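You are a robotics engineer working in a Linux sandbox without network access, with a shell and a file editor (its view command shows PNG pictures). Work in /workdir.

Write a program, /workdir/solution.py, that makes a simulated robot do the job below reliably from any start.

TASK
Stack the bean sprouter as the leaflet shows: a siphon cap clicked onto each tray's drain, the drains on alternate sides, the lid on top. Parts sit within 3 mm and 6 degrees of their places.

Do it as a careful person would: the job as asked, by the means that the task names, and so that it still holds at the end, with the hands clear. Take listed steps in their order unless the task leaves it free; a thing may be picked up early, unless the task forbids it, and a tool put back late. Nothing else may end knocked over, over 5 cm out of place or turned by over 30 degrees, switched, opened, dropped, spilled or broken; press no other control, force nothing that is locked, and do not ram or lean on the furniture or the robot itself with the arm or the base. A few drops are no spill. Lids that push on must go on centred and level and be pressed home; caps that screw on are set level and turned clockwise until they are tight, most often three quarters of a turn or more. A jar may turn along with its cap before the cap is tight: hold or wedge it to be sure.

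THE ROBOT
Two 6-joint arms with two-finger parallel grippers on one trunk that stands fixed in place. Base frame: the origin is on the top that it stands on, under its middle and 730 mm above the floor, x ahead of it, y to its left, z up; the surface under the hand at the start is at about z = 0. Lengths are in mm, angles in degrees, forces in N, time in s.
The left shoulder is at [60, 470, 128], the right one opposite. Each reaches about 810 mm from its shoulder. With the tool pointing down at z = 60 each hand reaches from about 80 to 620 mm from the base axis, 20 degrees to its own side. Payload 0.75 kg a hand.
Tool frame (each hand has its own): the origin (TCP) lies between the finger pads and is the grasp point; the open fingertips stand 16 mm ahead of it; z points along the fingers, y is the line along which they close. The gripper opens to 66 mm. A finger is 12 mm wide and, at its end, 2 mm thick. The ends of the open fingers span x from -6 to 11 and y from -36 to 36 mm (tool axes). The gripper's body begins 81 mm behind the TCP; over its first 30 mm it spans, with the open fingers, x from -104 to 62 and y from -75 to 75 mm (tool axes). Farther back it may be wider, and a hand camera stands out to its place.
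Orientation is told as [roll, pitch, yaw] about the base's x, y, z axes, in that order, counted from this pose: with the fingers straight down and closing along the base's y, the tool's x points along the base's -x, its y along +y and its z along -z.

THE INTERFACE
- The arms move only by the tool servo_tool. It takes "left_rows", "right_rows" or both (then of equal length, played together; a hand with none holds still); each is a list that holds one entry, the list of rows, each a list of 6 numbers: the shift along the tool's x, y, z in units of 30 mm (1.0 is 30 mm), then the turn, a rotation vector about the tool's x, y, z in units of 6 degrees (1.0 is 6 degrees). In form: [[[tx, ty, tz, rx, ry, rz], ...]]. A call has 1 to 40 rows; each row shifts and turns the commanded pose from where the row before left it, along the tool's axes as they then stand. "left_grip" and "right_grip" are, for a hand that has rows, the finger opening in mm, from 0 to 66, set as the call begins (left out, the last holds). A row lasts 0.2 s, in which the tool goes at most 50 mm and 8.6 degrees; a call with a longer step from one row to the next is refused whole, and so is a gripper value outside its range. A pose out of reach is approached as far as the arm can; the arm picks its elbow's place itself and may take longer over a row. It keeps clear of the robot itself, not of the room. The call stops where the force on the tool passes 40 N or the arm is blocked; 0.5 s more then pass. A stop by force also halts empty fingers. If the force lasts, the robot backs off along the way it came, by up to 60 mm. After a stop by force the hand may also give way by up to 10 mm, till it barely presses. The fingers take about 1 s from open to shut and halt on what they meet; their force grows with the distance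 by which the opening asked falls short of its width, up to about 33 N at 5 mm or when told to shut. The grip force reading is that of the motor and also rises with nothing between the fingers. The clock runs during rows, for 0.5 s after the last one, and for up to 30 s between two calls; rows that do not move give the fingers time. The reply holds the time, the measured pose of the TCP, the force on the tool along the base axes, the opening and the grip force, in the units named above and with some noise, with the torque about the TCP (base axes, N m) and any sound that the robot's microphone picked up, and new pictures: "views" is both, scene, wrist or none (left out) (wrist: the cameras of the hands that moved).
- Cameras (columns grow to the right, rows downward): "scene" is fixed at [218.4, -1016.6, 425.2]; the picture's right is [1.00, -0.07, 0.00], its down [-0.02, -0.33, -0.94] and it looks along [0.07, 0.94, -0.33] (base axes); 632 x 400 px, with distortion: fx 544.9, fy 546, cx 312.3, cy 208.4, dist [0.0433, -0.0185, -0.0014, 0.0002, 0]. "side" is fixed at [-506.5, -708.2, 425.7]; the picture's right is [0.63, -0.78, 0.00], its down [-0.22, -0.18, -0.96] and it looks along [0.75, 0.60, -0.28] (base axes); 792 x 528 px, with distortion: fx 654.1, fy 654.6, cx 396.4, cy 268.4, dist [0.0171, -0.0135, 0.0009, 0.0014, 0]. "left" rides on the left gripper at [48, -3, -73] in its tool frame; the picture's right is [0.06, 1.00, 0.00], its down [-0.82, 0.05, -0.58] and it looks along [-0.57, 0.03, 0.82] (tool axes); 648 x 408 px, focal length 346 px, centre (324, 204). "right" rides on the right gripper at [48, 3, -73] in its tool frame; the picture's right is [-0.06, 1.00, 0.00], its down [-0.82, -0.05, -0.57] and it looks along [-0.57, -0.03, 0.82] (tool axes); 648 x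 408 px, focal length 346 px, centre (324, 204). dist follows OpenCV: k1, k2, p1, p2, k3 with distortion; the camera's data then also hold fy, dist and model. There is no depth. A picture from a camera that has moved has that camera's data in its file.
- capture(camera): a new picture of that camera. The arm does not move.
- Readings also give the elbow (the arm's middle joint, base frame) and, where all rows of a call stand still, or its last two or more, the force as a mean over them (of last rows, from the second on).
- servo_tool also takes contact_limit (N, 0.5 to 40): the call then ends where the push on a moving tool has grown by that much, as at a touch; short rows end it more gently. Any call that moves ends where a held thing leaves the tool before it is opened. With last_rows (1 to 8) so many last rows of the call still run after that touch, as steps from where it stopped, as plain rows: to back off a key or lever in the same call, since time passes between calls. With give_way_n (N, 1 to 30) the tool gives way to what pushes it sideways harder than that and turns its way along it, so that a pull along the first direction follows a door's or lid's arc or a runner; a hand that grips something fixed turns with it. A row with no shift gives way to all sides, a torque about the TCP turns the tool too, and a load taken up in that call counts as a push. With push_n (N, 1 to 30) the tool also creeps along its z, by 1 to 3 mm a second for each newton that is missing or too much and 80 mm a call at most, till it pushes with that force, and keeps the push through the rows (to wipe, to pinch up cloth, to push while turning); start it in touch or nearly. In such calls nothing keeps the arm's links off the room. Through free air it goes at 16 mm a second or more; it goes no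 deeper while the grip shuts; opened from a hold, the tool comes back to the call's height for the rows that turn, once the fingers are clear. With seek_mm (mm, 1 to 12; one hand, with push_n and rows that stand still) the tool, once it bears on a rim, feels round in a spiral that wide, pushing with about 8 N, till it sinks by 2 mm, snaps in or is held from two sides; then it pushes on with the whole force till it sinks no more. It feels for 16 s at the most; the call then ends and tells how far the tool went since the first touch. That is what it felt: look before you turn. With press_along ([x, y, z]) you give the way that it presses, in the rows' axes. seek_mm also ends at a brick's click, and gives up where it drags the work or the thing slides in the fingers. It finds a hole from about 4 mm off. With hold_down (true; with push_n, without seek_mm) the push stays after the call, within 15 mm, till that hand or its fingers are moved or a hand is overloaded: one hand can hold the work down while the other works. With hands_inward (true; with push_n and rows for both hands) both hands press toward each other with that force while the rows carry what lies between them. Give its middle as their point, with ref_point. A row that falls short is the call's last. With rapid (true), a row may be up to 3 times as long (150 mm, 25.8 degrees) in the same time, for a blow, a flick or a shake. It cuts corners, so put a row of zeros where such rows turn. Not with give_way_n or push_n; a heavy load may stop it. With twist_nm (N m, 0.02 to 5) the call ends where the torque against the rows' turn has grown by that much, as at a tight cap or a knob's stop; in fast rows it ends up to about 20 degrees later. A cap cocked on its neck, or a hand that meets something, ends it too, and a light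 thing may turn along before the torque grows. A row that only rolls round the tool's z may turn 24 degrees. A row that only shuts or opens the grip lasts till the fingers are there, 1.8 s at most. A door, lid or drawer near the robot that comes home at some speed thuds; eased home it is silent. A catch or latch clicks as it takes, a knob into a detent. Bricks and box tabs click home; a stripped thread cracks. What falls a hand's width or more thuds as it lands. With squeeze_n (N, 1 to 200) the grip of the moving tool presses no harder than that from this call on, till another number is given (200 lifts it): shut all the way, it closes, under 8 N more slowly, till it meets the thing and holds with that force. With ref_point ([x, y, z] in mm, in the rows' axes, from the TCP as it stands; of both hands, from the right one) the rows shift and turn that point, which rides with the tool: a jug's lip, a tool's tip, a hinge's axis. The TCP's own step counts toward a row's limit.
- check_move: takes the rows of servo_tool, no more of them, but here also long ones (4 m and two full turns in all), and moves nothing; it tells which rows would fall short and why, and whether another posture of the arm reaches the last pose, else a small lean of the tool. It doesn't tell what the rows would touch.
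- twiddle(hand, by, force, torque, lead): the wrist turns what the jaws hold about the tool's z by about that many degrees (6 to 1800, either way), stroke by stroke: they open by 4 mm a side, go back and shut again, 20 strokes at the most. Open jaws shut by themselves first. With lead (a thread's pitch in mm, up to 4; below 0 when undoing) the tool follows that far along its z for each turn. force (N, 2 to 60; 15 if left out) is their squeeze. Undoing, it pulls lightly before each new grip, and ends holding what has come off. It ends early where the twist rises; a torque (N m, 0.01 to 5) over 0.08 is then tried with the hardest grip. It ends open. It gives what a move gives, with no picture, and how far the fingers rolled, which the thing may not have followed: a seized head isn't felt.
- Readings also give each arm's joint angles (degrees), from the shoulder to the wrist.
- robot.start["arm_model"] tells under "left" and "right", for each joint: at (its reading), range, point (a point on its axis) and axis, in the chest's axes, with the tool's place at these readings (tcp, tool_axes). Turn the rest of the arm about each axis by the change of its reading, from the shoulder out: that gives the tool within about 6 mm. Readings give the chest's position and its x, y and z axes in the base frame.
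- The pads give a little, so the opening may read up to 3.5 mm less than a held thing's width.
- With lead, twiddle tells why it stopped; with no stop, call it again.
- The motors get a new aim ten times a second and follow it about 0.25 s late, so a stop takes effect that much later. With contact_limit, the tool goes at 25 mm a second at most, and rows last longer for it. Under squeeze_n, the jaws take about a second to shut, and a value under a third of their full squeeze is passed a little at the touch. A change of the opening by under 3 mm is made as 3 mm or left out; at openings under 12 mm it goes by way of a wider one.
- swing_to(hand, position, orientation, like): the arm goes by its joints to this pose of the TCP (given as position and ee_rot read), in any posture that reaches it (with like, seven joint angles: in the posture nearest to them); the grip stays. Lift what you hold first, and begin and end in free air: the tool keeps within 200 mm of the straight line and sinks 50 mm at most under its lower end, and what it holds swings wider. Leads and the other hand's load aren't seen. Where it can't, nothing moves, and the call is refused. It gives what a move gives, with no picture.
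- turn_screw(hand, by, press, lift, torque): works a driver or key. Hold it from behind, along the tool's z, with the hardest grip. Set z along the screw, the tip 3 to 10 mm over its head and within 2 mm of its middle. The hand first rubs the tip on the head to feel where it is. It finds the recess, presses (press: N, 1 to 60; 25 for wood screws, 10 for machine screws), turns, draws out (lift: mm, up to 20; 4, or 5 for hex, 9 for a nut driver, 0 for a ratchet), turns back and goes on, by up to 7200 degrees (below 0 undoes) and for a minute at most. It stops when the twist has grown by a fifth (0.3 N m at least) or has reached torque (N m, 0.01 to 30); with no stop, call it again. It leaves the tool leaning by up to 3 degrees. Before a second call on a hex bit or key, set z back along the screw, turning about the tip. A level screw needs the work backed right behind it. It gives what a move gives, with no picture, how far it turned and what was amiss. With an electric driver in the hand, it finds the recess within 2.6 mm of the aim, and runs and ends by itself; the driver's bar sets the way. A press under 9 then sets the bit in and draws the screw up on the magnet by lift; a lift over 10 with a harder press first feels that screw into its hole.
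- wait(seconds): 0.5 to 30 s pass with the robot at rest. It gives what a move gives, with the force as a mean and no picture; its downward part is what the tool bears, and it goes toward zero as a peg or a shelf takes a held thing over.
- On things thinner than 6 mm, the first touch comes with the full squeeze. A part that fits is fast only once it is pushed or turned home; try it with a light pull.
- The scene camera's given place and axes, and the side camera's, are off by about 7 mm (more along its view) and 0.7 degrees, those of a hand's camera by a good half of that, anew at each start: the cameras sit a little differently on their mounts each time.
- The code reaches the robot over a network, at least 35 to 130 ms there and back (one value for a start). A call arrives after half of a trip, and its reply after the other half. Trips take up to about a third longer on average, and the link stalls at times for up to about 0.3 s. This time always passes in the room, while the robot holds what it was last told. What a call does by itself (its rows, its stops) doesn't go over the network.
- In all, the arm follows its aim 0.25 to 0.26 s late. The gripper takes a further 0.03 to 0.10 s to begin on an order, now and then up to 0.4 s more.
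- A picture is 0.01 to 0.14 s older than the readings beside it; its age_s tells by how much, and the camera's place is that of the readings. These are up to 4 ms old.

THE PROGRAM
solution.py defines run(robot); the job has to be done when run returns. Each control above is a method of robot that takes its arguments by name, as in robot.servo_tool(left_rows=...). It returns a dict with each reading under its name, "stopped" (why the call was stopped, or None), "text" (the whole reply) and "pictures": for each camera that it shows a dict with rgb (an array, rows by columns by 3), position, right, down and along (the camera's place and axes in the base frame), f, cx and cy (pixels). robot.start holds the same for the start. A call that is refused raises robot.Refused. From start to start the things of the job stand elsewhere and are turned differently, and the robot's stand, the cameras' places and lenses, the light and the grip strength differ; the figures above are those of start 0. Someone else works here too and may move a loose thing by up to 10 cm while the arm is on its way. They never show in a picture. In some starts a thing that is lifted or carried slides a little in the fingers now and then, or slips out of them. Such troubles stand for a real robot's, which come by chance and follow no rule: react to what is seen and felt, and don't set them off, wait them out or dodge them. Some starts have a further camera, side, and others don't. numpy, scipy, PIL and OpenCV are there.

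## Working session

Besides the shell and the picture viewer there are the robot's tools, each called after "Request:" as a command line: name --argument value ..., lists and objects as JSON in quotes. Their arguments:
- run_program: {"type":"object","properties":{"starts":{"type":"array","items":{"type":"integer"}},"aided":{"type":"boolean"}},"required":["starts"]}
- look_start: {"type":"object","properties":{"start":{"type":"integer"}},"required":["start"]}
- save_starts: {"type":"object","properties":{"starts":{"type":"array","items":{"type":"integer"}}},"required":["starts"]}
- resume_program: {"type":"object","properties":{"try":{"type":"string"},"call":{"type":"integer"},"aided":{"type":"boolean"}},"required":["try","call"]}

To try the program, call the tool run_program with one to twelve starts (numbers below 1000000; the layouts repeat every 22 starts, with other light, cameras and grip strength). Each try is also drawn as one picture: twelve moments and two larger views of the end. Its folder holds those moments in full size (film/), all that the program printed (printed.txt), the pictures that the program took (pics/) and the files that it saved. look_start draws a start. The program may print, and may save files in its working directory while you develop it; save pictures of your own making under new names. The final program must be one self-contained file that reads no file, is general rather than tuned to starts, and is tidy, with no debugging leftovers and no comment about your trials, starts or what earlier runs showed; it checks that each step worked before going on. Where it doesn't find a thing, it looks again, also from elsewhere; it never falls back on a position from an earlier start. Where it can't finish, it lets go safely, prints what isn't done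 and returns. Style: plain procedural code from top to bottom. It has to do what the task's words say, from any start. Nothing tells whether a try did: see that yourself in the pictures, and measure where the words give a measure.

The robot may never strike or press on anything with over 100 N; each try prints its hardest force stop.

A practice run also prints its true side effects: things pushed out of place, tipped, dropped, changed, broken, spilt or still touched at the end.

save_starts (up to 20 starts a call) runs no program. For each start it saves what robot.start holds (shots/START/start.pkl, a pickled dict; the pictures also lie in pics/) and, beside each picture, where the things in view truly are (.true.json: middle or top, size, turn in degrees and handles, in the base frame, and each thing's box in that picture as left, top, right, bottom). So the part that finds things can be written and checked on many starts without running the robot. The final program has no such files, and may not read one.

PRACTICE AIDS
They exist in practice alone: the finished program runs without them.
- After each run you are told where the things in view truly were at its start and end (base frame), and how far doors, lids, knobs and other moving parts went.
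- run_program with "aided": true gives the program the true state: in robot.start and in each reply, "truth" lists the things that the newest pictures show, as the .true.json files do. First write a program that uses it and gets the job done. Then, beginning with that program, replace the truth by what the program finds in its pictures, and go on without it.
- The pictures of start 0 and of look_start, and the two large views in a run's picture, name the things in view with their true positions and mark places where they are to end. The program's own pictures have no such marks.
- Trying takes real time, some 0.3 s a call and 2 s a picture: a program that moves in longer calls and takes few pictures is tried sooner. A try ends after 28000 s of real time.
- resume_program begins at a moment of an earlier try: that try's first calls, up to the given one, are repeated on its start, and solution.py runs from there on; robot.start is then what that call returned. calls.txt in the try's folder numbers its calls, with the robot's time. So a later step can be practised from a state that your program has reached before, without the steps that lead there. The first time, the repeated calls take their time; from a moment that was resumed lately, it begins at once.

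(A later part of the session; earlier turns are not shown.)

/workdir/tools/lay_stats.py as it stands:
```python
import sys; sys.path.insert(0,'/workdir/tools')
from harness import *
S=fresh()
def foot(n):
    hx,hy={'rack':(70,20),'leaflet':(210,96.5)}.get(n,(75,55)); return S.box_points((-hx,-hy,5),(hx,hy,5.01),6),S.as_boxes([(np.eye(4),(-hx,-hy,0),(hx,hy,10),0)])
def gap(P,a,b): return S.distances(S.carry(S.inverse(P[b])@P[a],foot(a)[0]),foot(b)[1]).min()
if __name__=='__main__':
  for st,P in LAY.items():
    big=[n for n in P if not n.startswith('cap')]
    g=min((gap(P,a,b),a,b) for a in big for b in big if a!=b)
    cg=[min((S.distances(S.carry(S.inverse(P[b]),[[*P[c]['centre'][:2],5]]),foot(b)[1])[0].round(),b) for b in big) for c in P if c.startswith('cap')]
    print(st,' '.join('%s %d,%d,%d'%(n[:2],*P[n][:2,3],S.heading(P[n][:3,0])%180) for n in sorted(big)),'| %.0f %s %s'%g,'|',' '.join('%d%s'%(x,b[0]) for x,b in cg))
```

```bash
cd /workdir; cat tmp/m?.txt | grep -v 's The sprouter is stacked' | cut -c1-400; wc -l tmp/m?.txt; cat /tmp/bash_jobs.1000/495ffeea0909/rc; cmp solution.py tmp/final_043.py && echo same
```

```text
60 87s the left hand has no free way. | the cap does not go over the drain. | the cap does not go over the drain. | the cap does not go over the drain. | the cap does not go over the drain. | the cap does not go over the drain. | the cap does not go over the drain. | the cap does not go over the drain. | the cap does not go over the drain. | Giving up: it went wrong 8 times. Not done: click a cap 
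64 38s Giving up: no loose cap is within reach. Not done: click a cap into the orange tray; put the lid on; clear the
68 68s the cap does not go over the drain. | the cap does not go over the drain. | the cap does not go over the drain. | the cap does not go over the drain. | the cap does not go over the drain. | the cap does not go over the drain. | the cap does not go over the drain. | the cap does not go over the drain. | Giving up: it went wrong 8 times. Not done: click a cap into the yellow tray; stack the o
73 111s Giving up: no loose cap is within reach. Not done: click a cap into the orange tray; put the lid on; clear the
75 104s the cap does not go over the drain. | the cap does not go over the drain. | the cap does not go over the drain. | the cap does not go over the drain. | the cap does not go over the drain. | the cap does not go over the drain. | the cap does not go over the drain. | the cap does not go over the drain. | Giving up: it went wrong 8 times. Not done: click a cap into the yellow tray; stack the 
  26 tmp/m1.txt
  30 tmp/m2.txt
  56 total
samecat: /tmp/bash_jobs.1000/495ffeea0909/rc: No such file or directory
```

```bash
cd /workdir; cat tools/monte.py; wc -l src/*
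```

```text
"""Runs the whole job on random layouts with an ideal arm and ideal sight: only the planning is tried."""
import sys,io,contextlib; sys.path.insert(0,'/workdir/tools')
from lay_stats import *
RANGE={'leaflet':((500,555),(-85,110),(-108,-72)),'dish':((135,300),(-50,40),(0,360)),'rack':((150,320),(-335,-265),(-20,35)),
 'orange':((150,330),(-230,-140),(0,360)),'lid':((250,465),(-490,-295),(0,360)),'green':((65,330),(130,320),(0,360)),'yellow':((235,465),(280,460),(0,360))}
def layout(seed):
    rng=np.random.default_rng(seed)
    fixed=S.as_boxes([(np.eye(4),(0,0,0),(0,0,20),48)]+[(S.shift(60,y,0)@S.turn(2,a),(-108,-62,0),(108,62,88),0) for y in(-470,470) for a in (0,60,120)])
    while True:
        P={}
        for n,(x,y,a) in RANGE.items():
            for _ in range(200):
                P[n]=S.shift(rng.uniform(*x),rng.uniform(*y),0)@S.turn(2,rng.uniform(*a))
                if all(min(gap(P,n,b),gap(P,b,n))>18 for b in P if b!=n) and S.distances(S.carry(P[n],foot(n)[0]),fixed).min()>15: break
            else: break
        else: break
    caps=[]
    while len(caps)<3:
        c=np.array([rng.uniform(85,430),rng.uniform(-400,55),9.])
        if min(S.distances(S.carry(S.inverse(P[b]),[c]),foot(b)[1])[0] for b in P)>14 and S.distances(c[None],fixed)[0]>35 and all(np.linalg.norm(c-d[:3,3])>35 for d in caps):
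            caps.append(S.cap_frame(c,S.turn(2,rng.uniform(0,360))[:3,0]))
    P.update(zip(S.CAPS,caps)); return P
def simulate(P,verbose=False):
    M=fresh(); out=[]; M.note=lambda *a:(verbose and print(*a)); M.shear=lambda:''; M.cap_truth=lambda t:''; M.print=lambda *a:(out.append(' '.join(map(str,a))),verbose and print(*a))
    class R: start={}; Refused=KeyboardInterrupt
    def begin():
        for h in M.HANDS: put(M,h,M.park(h)); M.arm[h].update(bias=np.zeros(6),sense=np.zeros(6),command=M.park(h)); M.reading[h+'_contact_force']=0; M.reading['stopped']=None
    def send(h,poses,grip=None):
        w=M.opening(h); put(M,h,poses[-1]); M.arm[h]['command']=poses[-1]
        if grip is not None: M.arm[h]['grip']=w=min(grip,66)
        M.reading[h+'_grip_width']=M.arm[h]['size'] if w==0 and M.arm[h]['load'] else w
        if M.in_range(M.solve(h,poses[-1]))<-11: return 'a pose was out of reach'
    fit=lambda view,name,guess,*a,**k:{'pose':guess,'match':1,'whole':1}
    def bear(h,f): M.sounds.append('snap'); return send(h,[M.raised(M.tool(h),-1)])
    M.begin_arms=begin; M.send=send; M.lead=lambda h,q,s:np.zeros(6); M.look=lambda h:{'hand':h}; M.fit_box=M.fit_outline=fit; M.fit_part=lambda v,n,g:g
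    M.holds=lambda h:True; M.sprout_side=lambda *a:1; M.cap_fits=lambda *a:[{'match':1}]; M.blend=lambda f,g,s:g; M.bore_vote=lambda f:1; M.see_held_cap=lambda h:None
    M.cap_edge=lambda v:0; M.see_tray=lambda v,t:M.where[t]; M.cap_offset=lambda *a:np.zeros(3); M.bear_down=bear; M.stack_middle=lambda v,l:M.level(l,l[2,3])
    M.straighten=lambda h,g:g
    def survey(_): M.where.update({k:p.copy() for k,p in P.items()})
    M.survey=survey; M.run(R); return M,out
if __name__=='__main__':
    for seed in range(*map(int,sys.argv[1:3])):
        t=time.time()
        try: M,out=simulate(layout(seed))
        except Exception as e: out=['CRASH %r'%e]
        print(seed,'%.0fs'%(time.time()-t),' | '.join(o.replace('Trying again: ','')[:110] for o in out),flush=True)
    44 src/dev.py
   283 src/p1_arm.py
   201 src/p2_plan.py
   384 src/p3_vision.py
   150 src/p4_survey.py
   103 src/p4b_caps.py
   256 src/p5_move.py
   703 src/p6_steps.py
    30 src/x_cap.py
     6 src/x_lid.py
    65 src/x_nest.py
    15 src/x_press.py
    19 src/x_probe.py
     9 src/x_relid.py
    30 src/x_slip.py
    18 src/x_straight.py
    36 src/x_survey.py
    25 src/x_sysid.py
     6 src/x_tilt.py
  2383 total
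```

```bash
cd /workdir; cat src/p6_steps.py | sed -n 1,380p
```

```text
# ---------------------------------------------------------------- looking for things

SURVEY = [(380, -390, -20, 15, 360), (370, -420, -90, 20, 350), (190, -390, -120, 25, 340), (260, -200, -90, 20, 330),
          (400, -120, 10, 15, 330), (300, -30, 20, 30, 360), (330, -180, 45, 25, 360), (230, 0, 90, 30, 350),
          (240, -10, 150, 25, 330), (160, -160, 180, 20, 340), (310, -370, 130, 10, 330)]


def views_from(hand, poses):
    """Pictures from those of the poses to which there is a free way."""
    views = []
    for pose in poses:
        if find_way(hand, pose):
            go(hand, pose)
            views.append(look(hand))
    go(hand, park(hand))
    return views


def sweep(hand, turned=0):
    """Pictures of this hand's half of the table."""
    side = SIDE[hand]
    return views_from(hand, [view_pose(hand, (x, y * side, 20), bearing * side + turned, slant, distance)
                             for x, y, bearing, slant, distance in SURVEY])


def views_round(hand, place):
    """Pictures of a place from three sides."""
    poses = [pose for pose, _, _ in viewpoints(hand, place, (15, 30), 340, obstacles(hand), 12)]
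    chosen = sorted(poses, key=lambda pose: travel(hand, pose))[:1]
    while 0 < len(chosen) < 3:
        chosen.append(max(poses, key=lambda pose: min(np.linalg.norm(pose - other) for other in chosen)))
    return views_from(hand, chosen)


def look_at(hand, target, slants, distance, cost=lambda sight: 0):
    """A picture of the target from the viewpoint that is best for the cost, a free sight and the way to it."""
    boxes, options = obstacles(hand), []
    for pose, _, _ in viewpoints(hand, target, slants, distance, boxes):
        sight = unit(carry(pose, MOUNT[hand][:3, 3]) - target)
        blocked = max(0, 11 - distances(target + np.arange(27, distance, 4)[:, None] * sight, boxes).min())
        options.append((cost(sight) + 100 * blocked + travel(hand, pose) + whim(40), pose))
    if not options:
        raise Retry('the %s hand has no room to look' % hand)
    go(hand, min(options, key=lambda option: option[0])[1])
    return look(hand)


def nearer_hand(place):
    return 'left' if place[1] > 0 else 'right'


def loose_caps():
    return [name for name in CAPS if name in where]


def tidy(pose):
    """A cap's pose with a small lean taken for a fault of the eye."""
    axis = pose[:3, 2]
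    return cap_frame(pose[:3, 3], posture(pose) * UP if posture(pose) else unit(axis * [1, 1, abs(axis[2]) > .17]))


def note_caps(views):
    """Notes the caps in the views that are not known yet. True if all are known then."""
    tray = stack[-1]
    if tray in TRAYS and tray not in capped:
        offsets = [cap_offset(view, where[tray]) for view in views if in_picture(view, carry(where[tray], DRAIN))]
        offsets = [offset for offset in offsets if offset is not None]
        if offsets and np.linalg.norm(np.median(offsets, 0)) < 6:
            capped.append(tray)
    for place in red_places(views):
        names = [name for name in CAPS if name not in where]
        known = [where[name][:3, 3] for name in loose_caps()] + [carry(where[name], DRAIN) for name in capped]
        if len(known) < 3 and all(np.linalg.norm((place - other)[:2]) > 15 for other in known):
            found = fit_cap(views, place)
            if found and all(np.linalg.norm(found[0][:3, 3] - other) > 15 for other in known):
                where[names[0]] = tidy(found[0])
    return len(loose_caps()) + len(capped) >= 3


def move_stack(pose):
    """Notes a new place for the stack, from the pose of its top part."""
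    change = level(pose, 0) @ inverse(level(where[stack[-1]], 0))
    for name in stack:
        where[name] = change @ where[name]


def note_box(views, name):
    """Notes a tray's, the dish's or the lid's new pose, on the table or on the stack. True if the views show it."""
    old = where[name]
    near = (np.linalg.norm(GRID[..., :2] - old[:2, 3], axis=2) < 260).astype(np.float32)
    twin = {'dish': 'lid', 'lid': 'dish'}.get(name)
    heights = [old[2, 3]] if name in stack else [0, 15, where[stack[-1]][2, 3] + TOP[stack[-1]]]
    areas = [blank_out(near, where[twin], 75, 55) if twin and z < 20 else near for z in heights]
    score, _, fits = max((find_box(views, name, area, (20, 20, 8, 8, 8, 10), z) for area, z in zip(areas, heights)),
                         key=lambda found: found[0])
    if not fits:
        return False
    pose = facing(max(fits, key=merit)['pose'], old)
    if name in TRAYS and name not in capped and sprout_side(views, name, pose) < 0:
        pose = pose @ turn(2, 180)
    note('found', name, pose[:3, 3], heading(pose[:3, 0]), lean(pose), score)
    if name in stack:
        move_stack(pose)
    else:
        where[name] = level(pose, 0) if lean(pose) < 4 and pose[2, 3] < 6 else pose
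    return True


def find_again(name):
    """Looks for a lost thing round its last place, then all over the table."""
    place = where[name][:3, 3]
    hand, views = nearer_hand(place - [0, 60 * name.startswith('cap'), 0]), []
    if name.startswith('cap'):
        del where[name]
    for stage in range(3):
        views += views_round(hand, place + 10 * UP) if stage == 0 else sweep(hand if stage == 1 else OTHER[hand])
        if name == 'rack':
            return note_rack(views, np.linalg.norm(GRID - place, axis=2) < 200)
        if note_box(views, name) if name in TOP else note_caps(views):
            return None
    if name in TOP and name not in stack:
        raise GiveUp('the %s is nowhere to be seen' % name)
    return None


def miss(name):
    """Gives the present step up, as a thing is not where it should be."""
    lost.append(name)
    raise Retry('%s is not where it was' % name)


def expect_nothing_moved():
    if lost:
        raise Retry('%s has moved' % lost[0])


def survey(_):
    """Looks over the whole table, and once more from other sides if a part does not show."""
    views = []
    for turned in (0, 15):
        views += sweep('left', turned) + sweep('right', turned)
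        where.clear()
        make_sense_of(views)
        missing = [name for name in TOP if name not in where]
        if not missing and note_caps(views):
            break
    lost.clear()
    if missing:
        raise GiveUp('not found: ' + ', '.join(missing))


# ---------------------------------------------------------------- taking and letting go

def holds(hand):
    size = arm[hand]['size']
    return max(size - 4, .6) < opening(hand) < size + 2.5


def take(hand, name, grasp, width, size, pose):
    """Goes down from just above the grasp, shuts the fingers and lifts; pose is the thing's."""
    check(hand, settle(hand, raised(grasp, 22), 1.5, 3))
    slide(hand, raised(grasp, 2), width)
    check(hand, settle(hand, grasp, 1.2, 3))
    set_grip(hand, 0)
    arm[hand].update(size=size, width=width)
    note('grip', name, opening(hand), to_steps(inverse(grasp) @ tool(hand))[:3])
    if not holds(hand):
        miss(name)
    where[name] = pose
    arm[hand].update(load=name, held=inverse(tool(hand)) @ pose)
    slide(hand, raised(tool(hand), 25))


def let_go(hand, width):
    where[arm[hand]['load']] = tool(hand) @ arm[hand]['held']
    arm[hand]['load'] = None
    set_grip(hand, width)
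    slide(hand, raised(tool(hand), 35))


def put_down(hand, goal):
    """Sets the load down from just above its goal."""
    name, pose = arm[hand]['load'], goal @ inverse(arm[hand]['held'])
    slide(hand, over(hand, pose, 8))
    lower(hand, pose[2, 3] - 1)
    ease_off(hand)
    let_go(hand, min(arm[hand]['width'], opening(hand) + 18))
    where[name] = shift(*where[name][:2, 3] - goal[:2, 3], 0) @ goal


def drop_off(hand):
    """Lowers the load onto whatever is below it and lets go."""
    name, boxes = arm[hand]['load'], obstacles(hand)
    points, depth = carry(tool(hand), np.vstack([load_points(hand), hand_points(opening(hand))])), 0
    while min(distances(points - depth * UP, boxes).min(), points[:, 2].min() - depth) > 1:
        depth += 1
    follow(hand, line(hand, tool(hand), raised(tool(hand), -depth)), 8.)
    lost.append(name)
    let_go(hand, opening(hand) + 18)


def clear_hand(hand):
    """Puts back what the hand holds, or notes it as lost where it fell, and parks the hand."""
    state, name = arm[hand], arm[hand]['load']
    if name:
        set_grip(hand, 0)
        place, spins = where[name][:3, 3], range(0, 360, 30) if name.startswith('cap') else [0]
        goals = (shift(*place) @ turn(2, spin) @ shift(*-place) @ where[name] for spin in spins)
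        goal = next((goal for goal in goals if find_way(hand, raised(goal, 30) @ inverse(state['held']))), None)
        if not holds(hand):
            where[name], state['load'] = level(tool(hand) @ state['held'], 0), None
            lost.append(name)
        elif goal is None:
            drop_off(hand)
        else:
            go(hand, raised(goal, 30) @ inverse(state['held']), 20.)
            put_down(hand, goal)
    if np.linalg.norm(tool(hand)[:3, 3] - park(hand)[:3, 3]) > 25:
        if state['grip'] == 0 and opening(hand) > .6:
            set_grip(hand, opening(hand) + 14)
        go(hand, park(hand))
    if state['grip'] < 66:
        set_grip(hand, 66)


# ---------------------------------------------------------------- trays and lid

SEATED = 4.3


def seats_of(name):
    """A tray's drain has to be on the other side than the one below. The first goes the way round that suits all."""
    pose = seat(name, where[BELOW[name]])
    if name != 'green':
        return [pose @ turn(2, 180)] + [pose] * (name == 'lid')

    def ease(first):
        layers = [raised(first, 40 * k) @ turn(2, 180 * k) for k in range(3)]
        scores = [plan_carry(nearer_hand(where[tray][:3, 3]), tray, [layers[k]], dict(zip(TRAYS[:k], layers)))[0]
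                  for k, tray in enumerate(TRAYS)]
        drain = carry(layers[2], DRAIN)
        press = max((score for score, _, _ in ways_to_press(drain)), default=-60)
        stretch = np.linalg.norm(drain[:2] - [60, -470])
        return sum(scores) + 2 * min(scores) + 3 * press - max(0, stretch - 480) / 3

    return [max((pose, pose @ turn(2, 180)), key=ease)]


def plan_box(name):
    """Looks at a tray or the lid. Gives the hand, the grasp and the seat for it."""
    seats, hand = seats_of(name), nearer_hand(where[name][:3, 3])
    hand = max(HANDS, key=lambda other: plan_carry(other, name, seats)[0] + 8 * (other == hand))
    view = look_at(hand, where[name][:3, 3] + 20 * UP, (15, 30), 310)
    fit = fit_box(view, name, where[name], (15, 15, .3 if where[name][2, 3] < 3 else 2, .5, .5, 8), (45, 24, 12, 6))
    if not fit or fit['match'] < .5:
        miss(name)
    note('look', name, to_steps(inverse(where[name]) @ fit['pose']), round(fit['match'], 2), round(fit['whole'], 2), '%.1f' % sprout_side([view], name, fit['pose']))
    where[name] = fit['pose']
    if name in TRAYS and sprout_side([view], name, fit['pose']) < -.5:
        where[name] = where[name] @ turn(2, 180)
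    expect_nothing_moved()
    score, grasp, goal = plan_carry(hand, name, seats)
    if grasp is None:
        raise Retry('no grasp takes the %s to its seat' % name)
    note('plan', hand, '%.0f' % score, (grasp @ PAD)[:3, 3], '%.0f' % lean(grasp @ DOWN), thickness(name, grasp))
    return hand, grasp, goal


def take_box(hand, name, grasp):
    """Takes a tray or the lid, after a last look from just above it."""
    go(hand, raised(where[name] @ grasp, 45))
    fit = fit_box(look(hand), name, where[name], (8, 8, 2, 1, 1, 4), (20, 10, 6))
    note('above', fit and (to_steps(inverse(where[name]) @ fit['pose']), round(fit['match'], 2), round(fit['whole'], 2)))
    if not fit or fit['match'] < .4 or np.linalg.norm(fit['pose'][:3, 3] - where[name][:3, 3]) > 9:
        miss(name)
    expect_nothing_moved()
    take(hand, name, where[name] @ grasp, thickness(name, grasp) + 30, thickness(name, grasp), where[name])


def watch_pose(eye, name, holder):
    """Where the idle hand goes to see the other one, whose tool is at the holder's pose, set a part on the stack."""
    lower_pose = where[BELOW[name]]
    target = lower_pose[:3, 3] + 40 * UP
    other_hand = np.vstack([carry(raised(holder, z), hand_points(40)) for z in (0, 45)])

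    def cost(viewpoint):
        pose, bearing, slant = viewpoint
        beside = np.abs(carry(inverse(lower_pose) @ pose, MOUNT[eye][:3, 3])[:2]) - [75, 55]
        grazing = np.clip(np.minimum(beside + 20, 65 - beside), 0, 25).sum()
        room = distances(other_hand, as_boxes(arm_boxes(eye, pose))).min()
        behind = abs(wrap(bearing - heading(holder[:3, 3] - target))) * (name != 'lid')
        return (grazing + behind / 8 + abs(slant - 45) / 2 + max(0, 15 - in_range(solve(eye, pose)))
                + 2 * max(0, 30 - room) + whim(4))

    options = viewpoints(eye, target, (35, 45, 55), 320, obstacles(eye, other_at=holder), 33 if name == 'lid' else 27)
    pose = next((pose for pose, _, _ in sorted(options, key=cost)[:6] if find_way(eye, pose)), None)
    if pose is None:
        raise Retry('the %s hand has no room to watch' % eye)
    return pose


def wiggle(hand, goal, radius):
    """Takes the load round its goal in a spiral that dies away."""
    share = np.linspace(0, 1, 41)[1:]
    sizes = radius * np.minimum(1, np.minimum(4 * share, 2.2 * (1 - share)))
    path = [goal @ shift(size * np.cos(angle), size * np.sin(angle), 0) @ turn(2, .3 * size * np.sin(angle * 5 / 3))
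            for size, angle in zip(sizes, 8 * np.pi * share)]
    check(hand, follow(hand, [solve(hand, pose @ inverse(arm[hand]['held'])) for pose in path], 2.))


def gap(goal, pose):
    """How far the highest corner stands above its seat, or the middle beside it."""
    off = inverse(goal) @ pose
    return max(carry(off, ring(75, 55, 5, 0, 2))[:, 2].max(), np.linalg.norm(off[:2, 3]) - 1)


def fit_part(view, name, guess):
    """The pose of a tray or the lid that may be tilted; None if the picture does not show it near the guess."""
    if name == 'lid':
        fit = fit_lid(view, guess, (6, 6, 6, 3, 3, 3))
    else:
        fit = fit_outline(view, name, guess, (6, 6, 6, 3, 3, 3), (40, 24, 12, 6))
    note('  part', fit and (to_steps(inverse(DEV['goal']) @ fit['pose']), round(fit['match'], 2), 'gap %.1f' % gap(DEV['goal'], fit['pose'])))
    return fit['pose'] if fit and fit['match'] > (.3 if name == 'lid' else .4) else None


def watch(hand):
    """The pose of this hand's load as the other hand's camera sees it."""
    state = arm[hand]
    pose = fit_part(look(OTHER[hand]), state['load'], tool(hand) @ state['held'])
    if pose is None or not holds(hand):
        raise Retry('the %s is not seen in the hand' % state['load'])
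    state['held'] = inverse(tool(hand)) @ pose
    return pose


def nest(hand, goal):
    """Lowers the load from just above its goal and works it into its seat."""
    state = arm[hand]
    for within, rounds in ((2, 3), (.9, 12)):
        check(hand, settle(hand, over(hand, raised(goal, FOOT) @ inverse(state['held']), 6), within, rounds, .3))
        watch(hand)
    expect_nothing_moved()
    check(hand, lower(hand, (goal @ inverse(state['held']))[2, 3] - 1))
    for radius, most in ((3, 2.2), (5, SEATED), (6, SEATED)):
        if gap(goal, watch(hand)) < most:
            return
        wiggle(hand, raised(goal, -1), radius)
    if gap(goal, watch(hand)) > SEATED:
        raise Retry('the %s does not go into its seat' % state['load'])


def stack_middle(view, lid):
    """The lid's seat straight above the lowest parts of the stack, at the height at which this camera sees the lid."""
    usual = facing(seat('lid', where['orange']), lid)
    rise = lid[2, 3] - usual[2, 3]
    green = fit_outline(view, 'green', raised(where['green'], rise), (5, 5, .05, .02, .02, 1), (12, 6))
    if green is None:
        return level(lid, lid[2, 3])
    guess = level(green['pose'], rise)
    dish = fit_outline(view, 'dish', guess, (1, 1, .05, .02, .02, .5), ()) or green
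    note('  base', [(f['pose'][:2, 3], round(f['match'], 2)) for f in (green, dish)], shear())
    return level(shift(*(guess[:3, 3] + 2 * dish['pose'][:3, 3]) / 3 - usual[:3, 3]) @ usual, lid[2, 3])


def straighten(hand, goal):
    """Each seat has some play. Swaying the lid, just clear of its seat, about the stack's middle lines the trays up."""
    state, eye = arm[hand], OTHER[hand]
    middle = stack_middle(look(eye), goal)
    for _ in range(4):
        set_grip(hand, 0)
        z = min(watch(hand)[2, 3], goal[2, 3])
        for sway in (3, -2, 1, 0):
            pose = level(middle, z + 2) @ shift(sway, sway, 0)
            check(hand, settle(hand, pose @ inverse(state['held']), .7, 6, .4))
        ease_off(hand)
        set_grip(hand, state['size'] + 20)
        view = look(eye)
```

```bash
cd /workdir; cat src/p6_steps.py | sed -n 381,710p
```

```text
        lid = fit_part(view, 'lid', middle)
        if lid is None:
            break
        middle = stack_middle(view, lid)
        note('  off', (lid - middle)[:3, 3])
        if np.linalg.norm((lid - middle)[:2, 3]) < 1.1 and gap(level(middle, goal[2, 3]), lid) < SEATED:
            break
    return level(middle, goal[2, 3])


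def covered(name):
    """Whether something lies on this part of the stack."""
    return name in stack and any(where[other][2, 3] > where[name][2, 3] + 20 for other in TOP
                                 if np.linalg.norm((where[other] - where[name])[:2, 3]) < 70)


def stack_up(name):
    """Sets a tray or the lid on the stack, while the other hand's camera guides it and checks its seat."""
    free_caps()
    hand, grasp, goal = plan_box(name)
    eye, below = OTHER[hand], BELOW[name]
    go(eye, watch_pose(eye, name, goal @ grasp))
    take_box(hand, name, grasp)
    DEV['tag'] = 'ref ' + name
    fit = fit_outline(look(eye), below, where[below], (8, 8, 3, .15, .15, 5))
    DEV['tag'] = 'set ' + name
    if not fit or fit['match'] < (.2 if covered(below) else .4):
        miss(below)
    note('ref', to_steps(inverse(where[below]) @ fit['pose']), round(fit['match'], 2), round(fit['whole'], 2))
    goal = DEV['goal'] = facing(seat(name, fit['pose']), goal)
    move_stack(fit['pose'])
    go(hand, raised(goal, 32) @ inverse(arm[hand]['held']))
    watch(hand)
    nest(hand, goal)
    if name == 'lid':
        goal = straighten(hand, goal)
    let_go(hand, arm[hand]['size'] + 22)
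    DEV['tag'] = 'after ' + name
    pose = fit_part(look(eye), name, where[name])
    DEV['tag'] = ''
    if pose is None:
        miss(name)
    if gap(goal, pose) > SEATED:
        where[name] = pose
        raise Retry('the %s has not stayed in its seat' % name)
    where[name] = facing(seat(name, where[below]), goal)
    stack.append(name)
    move_stack(pose)
    sounds.clear()


# ---------------------------------------------------------------- caps

def inspect_cap(name):
    """Looks at a cap's end from close by, to be sure of its place and of where its mouth is."""
    pose = where[name]
    view = look_at(nearer_hand(pose[:3, 3] - [0, 60, 0]), pose[:3, 3], (25, 40, 52), 200,
                   lambda sight: -600 * min(abs(sight @ pose[:3, 2]), .8))
    fits = cap_fits([view], pose)
    if not fits:
        miss(name)
    seen, vote = blend(fits, pose, (3, 3, 3, 4, 4, 4)), bore_vote(fits[0])
    note('inspect', name, pose[:3, 3], to_steps(inverse(pose) @ seen), 'vote %.2f' % vote, round(fits[0]['match'], 2))
    where[name] = tidy(cap_frame(seen[:3, 3], seen[:3, 2] * (-1 if vote < 0 else 1)))
    expect_nothing_moved()


def take_cap(hand, name, width, grasp, cap):
    """Takes a cap, after a last look from just above it."""
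    set_grip(hand, width)
    go(hand, raised(grasp, 35))
    fits = cap_fits([look(hand)], cap)
    seen = blend(fits, cap, (3, 3, 3, 5, 5, 5))
    note('above cap', seen[:3, 3] - cap[:3, 3], 'axis %.0f' % lean(inverse(cap) @ seen), fits and ('vote %.2f' % bore_vote(fits[0]), round(fits[0]['match'], 2)))
    if not fits or lean(inverse(cap) @ seen) > 12 or bore_vote(fits[0]) < -.5:
        miss(name)
    expect_nothing_moved()
    move = shift(*seen[:3, 3] - cap[:3, 3])
    take(hand, name, move @ grasp, width, 23 if abs(grasp[:3, 1] @ cap[:3, 2]) > .7 else 18, move @ cap)


def see_held_cap(hand):
    """A picture from the hand, by which the cap's pose between the fingers is brought up to date."""
    state, view = arm[hand], look(hand)
    if not holds(hand):
        raise Retry('the cap has left the fingers')
    for pivot, least in ((0, .35), (25, .6), (-25, .6)):
        guess = tool_of(view) @ PAD @ turn(1, pivot) @ inverse(PAD) @ state['held']
        fit = fit_outline(view, 'cap', guess, (3, .5, 3, 1, 8, 1), (24, 12, 6, 4))
        note('  in hand', pivot, fit and (to_steps(inverse(state['held']) @ state['mount'] @ fit['seen']), round(fit['match'], 2), round(fit['whole'], 2)))
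        if fit and fit['match'] > least:
            state['held'] = state['mount'] @ fit['seen']
            break
    return view


def cap_edge(view):
    """The picture row at which the held cap's top ends between the fingers."""
    state = arm[view['hand']]
    middle = project(view, carry(inverse(state['mount']) @ state['held'], CAP_LENGTH / 2 * UP))
    red = pixels(mask_of(view, 'cap'), middle + np.stack(np.meshgrid(np.arange(-5, 6.), np.arange(60.)), -1))
    return middle[1] + red.mean(1).sum()


def move_cap(hand, name, width, grasp, cap, goal):
    """Takes a cap and sets it down on the table in another pose."""
    take_cap(hand, name, width, grasp, cap)
    go(hand, raised(goal, 30) @ inverse(arm[hand]['held']), 20.)
    DEV['tag'] = 'put'
    see_held_cap(hand)
    DEV['tag'] = ''
    expect_nothing_moved()
    put_down(hand, goal)
    where[name] = tidy(where[name])


def see_tray(view, tray):
    """Notes the stack's place from a picture of the top tray's drain end, and gives that tray's pose."""
    if arm[view['hand']]['load']:
        hide(view, mask_of(view, 'open'), load_points(view['hand']))
    fit = fit_outline(view, tray, where[tray], (8, 8, 2, .5, .5, 3), (40, 20, 10, 6))
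    note('  tray', fit and (to_steps(inverse(where[tray]) @ fit['pose']), round(fit['match'], 2), round(fit['whole'], 2)))
    if not fit or fit['match'] < .4:
        miss(tray)
    offset = hole_offset(view, fit['pose'])
    note('  hole', offset)
    pose = fit['pose'] if offset is None else fit['pose'] @ shift(*offset)
    move_stack(pose)
    return pose


def slip_on(tray):
    """Slips the held cap over the tray's drain and lets go."""
    state, name, lifted = arm['right'], arm['right']['load'], tool('right')
    mouth, edge, doubted = shift(0, 0, -CAP_LENGTH / 2), None, False
    for aside in ((0, 0), (0, 0), (0, 0), (2, 0), (-2, 0), (0, 2), (0, -2)):
        if edge is None:
            DEV['tag'] = 'lifted'
            edge = cap_edge(see_held_cap('right'))
            room, goal = best_spin(where[tray] @ shift(*DRAIN), state['held'], obstacles('right'))
            note('  spin', '%.0f' % room, '%.0f' % lean(goal @ inverse(state['held']) @ DOWN))
            if room < 2:
                raise Retry('the cap has turned in the fingers')
            go('right', raised(goal, 55) @ inverse(state['held'] @ mouth))
        DEV['tag'] = 'hover ' + tray
        view = look('right')
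        DEV['tag'] = 'slip ' + tray
        note('  edge %.1f' % (cap_edge(view) - edge))
        doubted = not doubted and abs(cap_edge(view) - edge) > 4
        if doubted or not holds('right'):
            go('right', lifted)
            edge = None
            continue
        goal[:3, 3] = carry(see_tray(view, tray), DRAIN)
        expect_nothing_moved()
        pose = goal @ shift(*aside, 0) @ inverse(state['held'] @ mouth)
        slide('right', raised(pose, 10))
        check('right', settle('right', over('right', pose, 6), .8, 16, .25))
        note('  aim', (tool('right') @ state['held'] @ mouth)[:3, 3] - goal[:3, 3], cap_truth(tray))
        stopped = lower('right', pose[2, 3] - 6)
        for _ in range(2):
            if not stopped and tool('right')[2, 3] > pose[2, 3] - 7:
                stopped = bear_down('right', 4)
        note('  low', (tool('right') @ state['held'] @ mouth)[:3, 3] - goal[:3, 3], cap_truth(tray))
        if tool('right')[2, 3] < pose[2, 3] - 5:
            capped.append(tray)
            state['load'] = None
            del where[name]
            set_grip('right', 28)
            return slide('right', raised(tool('right'), 50))
        check('right', stopped)
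        slide('right', raised(pose, 55))
    raise Retry('the cap does not go over the drain')


def next_move(name, placed=None):
    """Hand and plan of the move that brings a cap nearer to standing free on its mouth; None if there is none."""
    later = obstacles('right', [name], {'tower': where['dish']}, park('left'))
    for hand in ('right', 'left'):
        boxes = obstacles(hand, [name], placed, park(OTHER[hand]))
        plan = hand == 'right' and plan_standing(name, boxes, later) or plan_laying(hand, name, boxes, later)
        if plan:
            return hand, plan
    return None


def free_caps():
    """Moves the caps that the grown stack would wall in."""
    for name in loose_caps():
        if not next_move(name, {'tower': where['dish']}) and next_move(name):
            inspect_cap(name)
            move = next_move(name)
            if move:
                clear_hand(OTHER[move[0]])
                move_cap(move[0], name, *move[1])
            for hand in HANDS:
                clear_hand(hand)


def bring_cap(tray):
    """Gets a loose cap to stand on its mouth, takes it from above and slips it over the tray's drain."""
    if not loose_caps():
        note_caps(sweep('right', 15) + sweep('left', 15))

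    def ease(name):
        grasps = cap_grasps(name, [0, 20, -20], obstacles('right', [name]))
        in_tray = any(np.linalg.norm((where[name] - where[other])[:2, 3]) < 55 for other in TRAYS)
        return (grasps[0][0] if grasps else -20) + 100 * in_tray + 10 * posture(where[name])

    name = next((name for name in sorted(loose_caps(), key=ease, reverse=True)
                 if plan_fitting(name, tray, obstacles('right', [name])) or next_move(name)), None)
    if name is None:
        raise GiveUp('no loose cap is within reach')
    inspect_cap(name)
    for _ in range(4):
        plan = plan_fitting(name, tray, obstacles('right', [name], other_at=park('left')))
        move = ('right', plan) if plan else next_move(name)
        if not move:
            break
        clear_hand(OTHER[move[0]])
        if plan:
            take_cap('right', name, *plan)
            return slip_on(tray)
        move_cap(move[0], name, *move[1])
    raise Retry('there is no way to take the cap')


def press_cap(tray):
    """Presses the cap on the drain home with the shut fingertips."""
    expected = carry(where[tray], DRAIN)
    ways = ways_to_press(expected)
    if not ways:
        raise Retry('no hand has room to press the cap')
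    _, hand, pose = max(ways, key=lambda way: way[0])
    clear_hand(OTHER[hand])
    go(hand, raised(pose, 45))
    DEV['tag'] = 'press ' + tray
    view = look(hand)
    seen = see_tray(view, tray)
    offset = cap_offset(view, seen)
    note('  on drain', hand, offset, cap_truth(tray))
    if offset is None or np.linalg.norm(offset) > 8:
        capped.remove(tray)
        name = next(name for name in CAPS if name not in where)
        where[name] = shift(*expected)
        miss(name)
    pose = shift(*carry(seen, DRAIN + offset) - expected) @ pose
    slide(hand, raised(pose, 10), 0)
    check(hand, settle(hand, raised(pose, 6), 1.2, 6, .3))
    stopped = lower(hand, pose[2, 3] - 5)
    for depth in range(8):
        if stopped or 'snap' in ' '.join(sounds):
            break
        stopped = bear_down(hand, 4)
    note('  pressed', depth, (tool(hand) - pose)[:3, 3], set(sounds), reading[hand + '_contact_force'], reading['stopped'], cap_truth(tray))
    slide(hand, raised(pose, 45))
    DEV['tag'] = ''
    if 'snap' not in ' '.join(sounds):
        raise Retry('the cap has not clicked')


def fit_siphon(tray):
    if tray not in capped:
        bring_cap(tray)
    press_cap(tray)


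# ---------------------------------------------------------------- the job

def hands_in_turn():
    """The hands in the order in which they can best be parked."""
    return sorted(HANDS, key=lambda hand: (not find_way(hand, park(hand)), bool(arm[hand]['load']),
                                           not find_way(hand, park(hand), [16])))


def persist(step, name, tries=8):
    """Does a step, and begins it anew, with empty hands and all lost things found, when it goes wrong."""
    setbacks.clear()
    while len(setbacks) < tries:
        try:
            for hand in hands_in_turn():
                clear_hand(hand)
            while lost:
                lost.sort(key=lambda other: other in stack)
                if lost[0] in where and not covered(lost[0]):
                    find_again(lost[0])
                lost[:] = [other for other in lost if other != lost[0]]
            return step(name)
        except (Retry, robot.Refused, ValueError, cv2.error) as trouble:
            print('Trying again: %s.' % trouble)
            setbacks.append(trouble)
    raise GiveUp('it went wrong %d times' % tries)


def withdraw(hand):
    """Empties the hand and takes it away, as far as that can be done."""
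    for way_out in (clear_hand, drop_off, clear_hand):
        try:
            if way_out is clear_hand or arm[hand]['load']:
                way_out(hand)
        except (Retry, robot.Refused) as trouble:
            print('While letting go: %s.' % trouble)


def run(given):
    global robot
    robot = given
    begin_arms()
    steps = [('find the parts', survey, None)]
    for tray in TRAYS:
        steps.append(('stack the %s tray' % tray, stack_up, tray))
        steps.append(('click a cap into the %s tray' % tray, fit_siphon, tray))
    steps += [('put the lid on', stack_up, 'lid'), ('clear the hands', lambda _: None, None)]
    for done, (_, step, name) in enumerate(steps):
        try:
            note('==', _)
            persist(step, name)
        except GiveUp as reason:
            for hand in hands_in_turn():
                withdraw(hand)
            print('Giving up: %s. Not done: %s.' % (reason, '; '.join(words for words, _, _ in steps[done:])))
            return
    print('The sprouter is stacked.')
```

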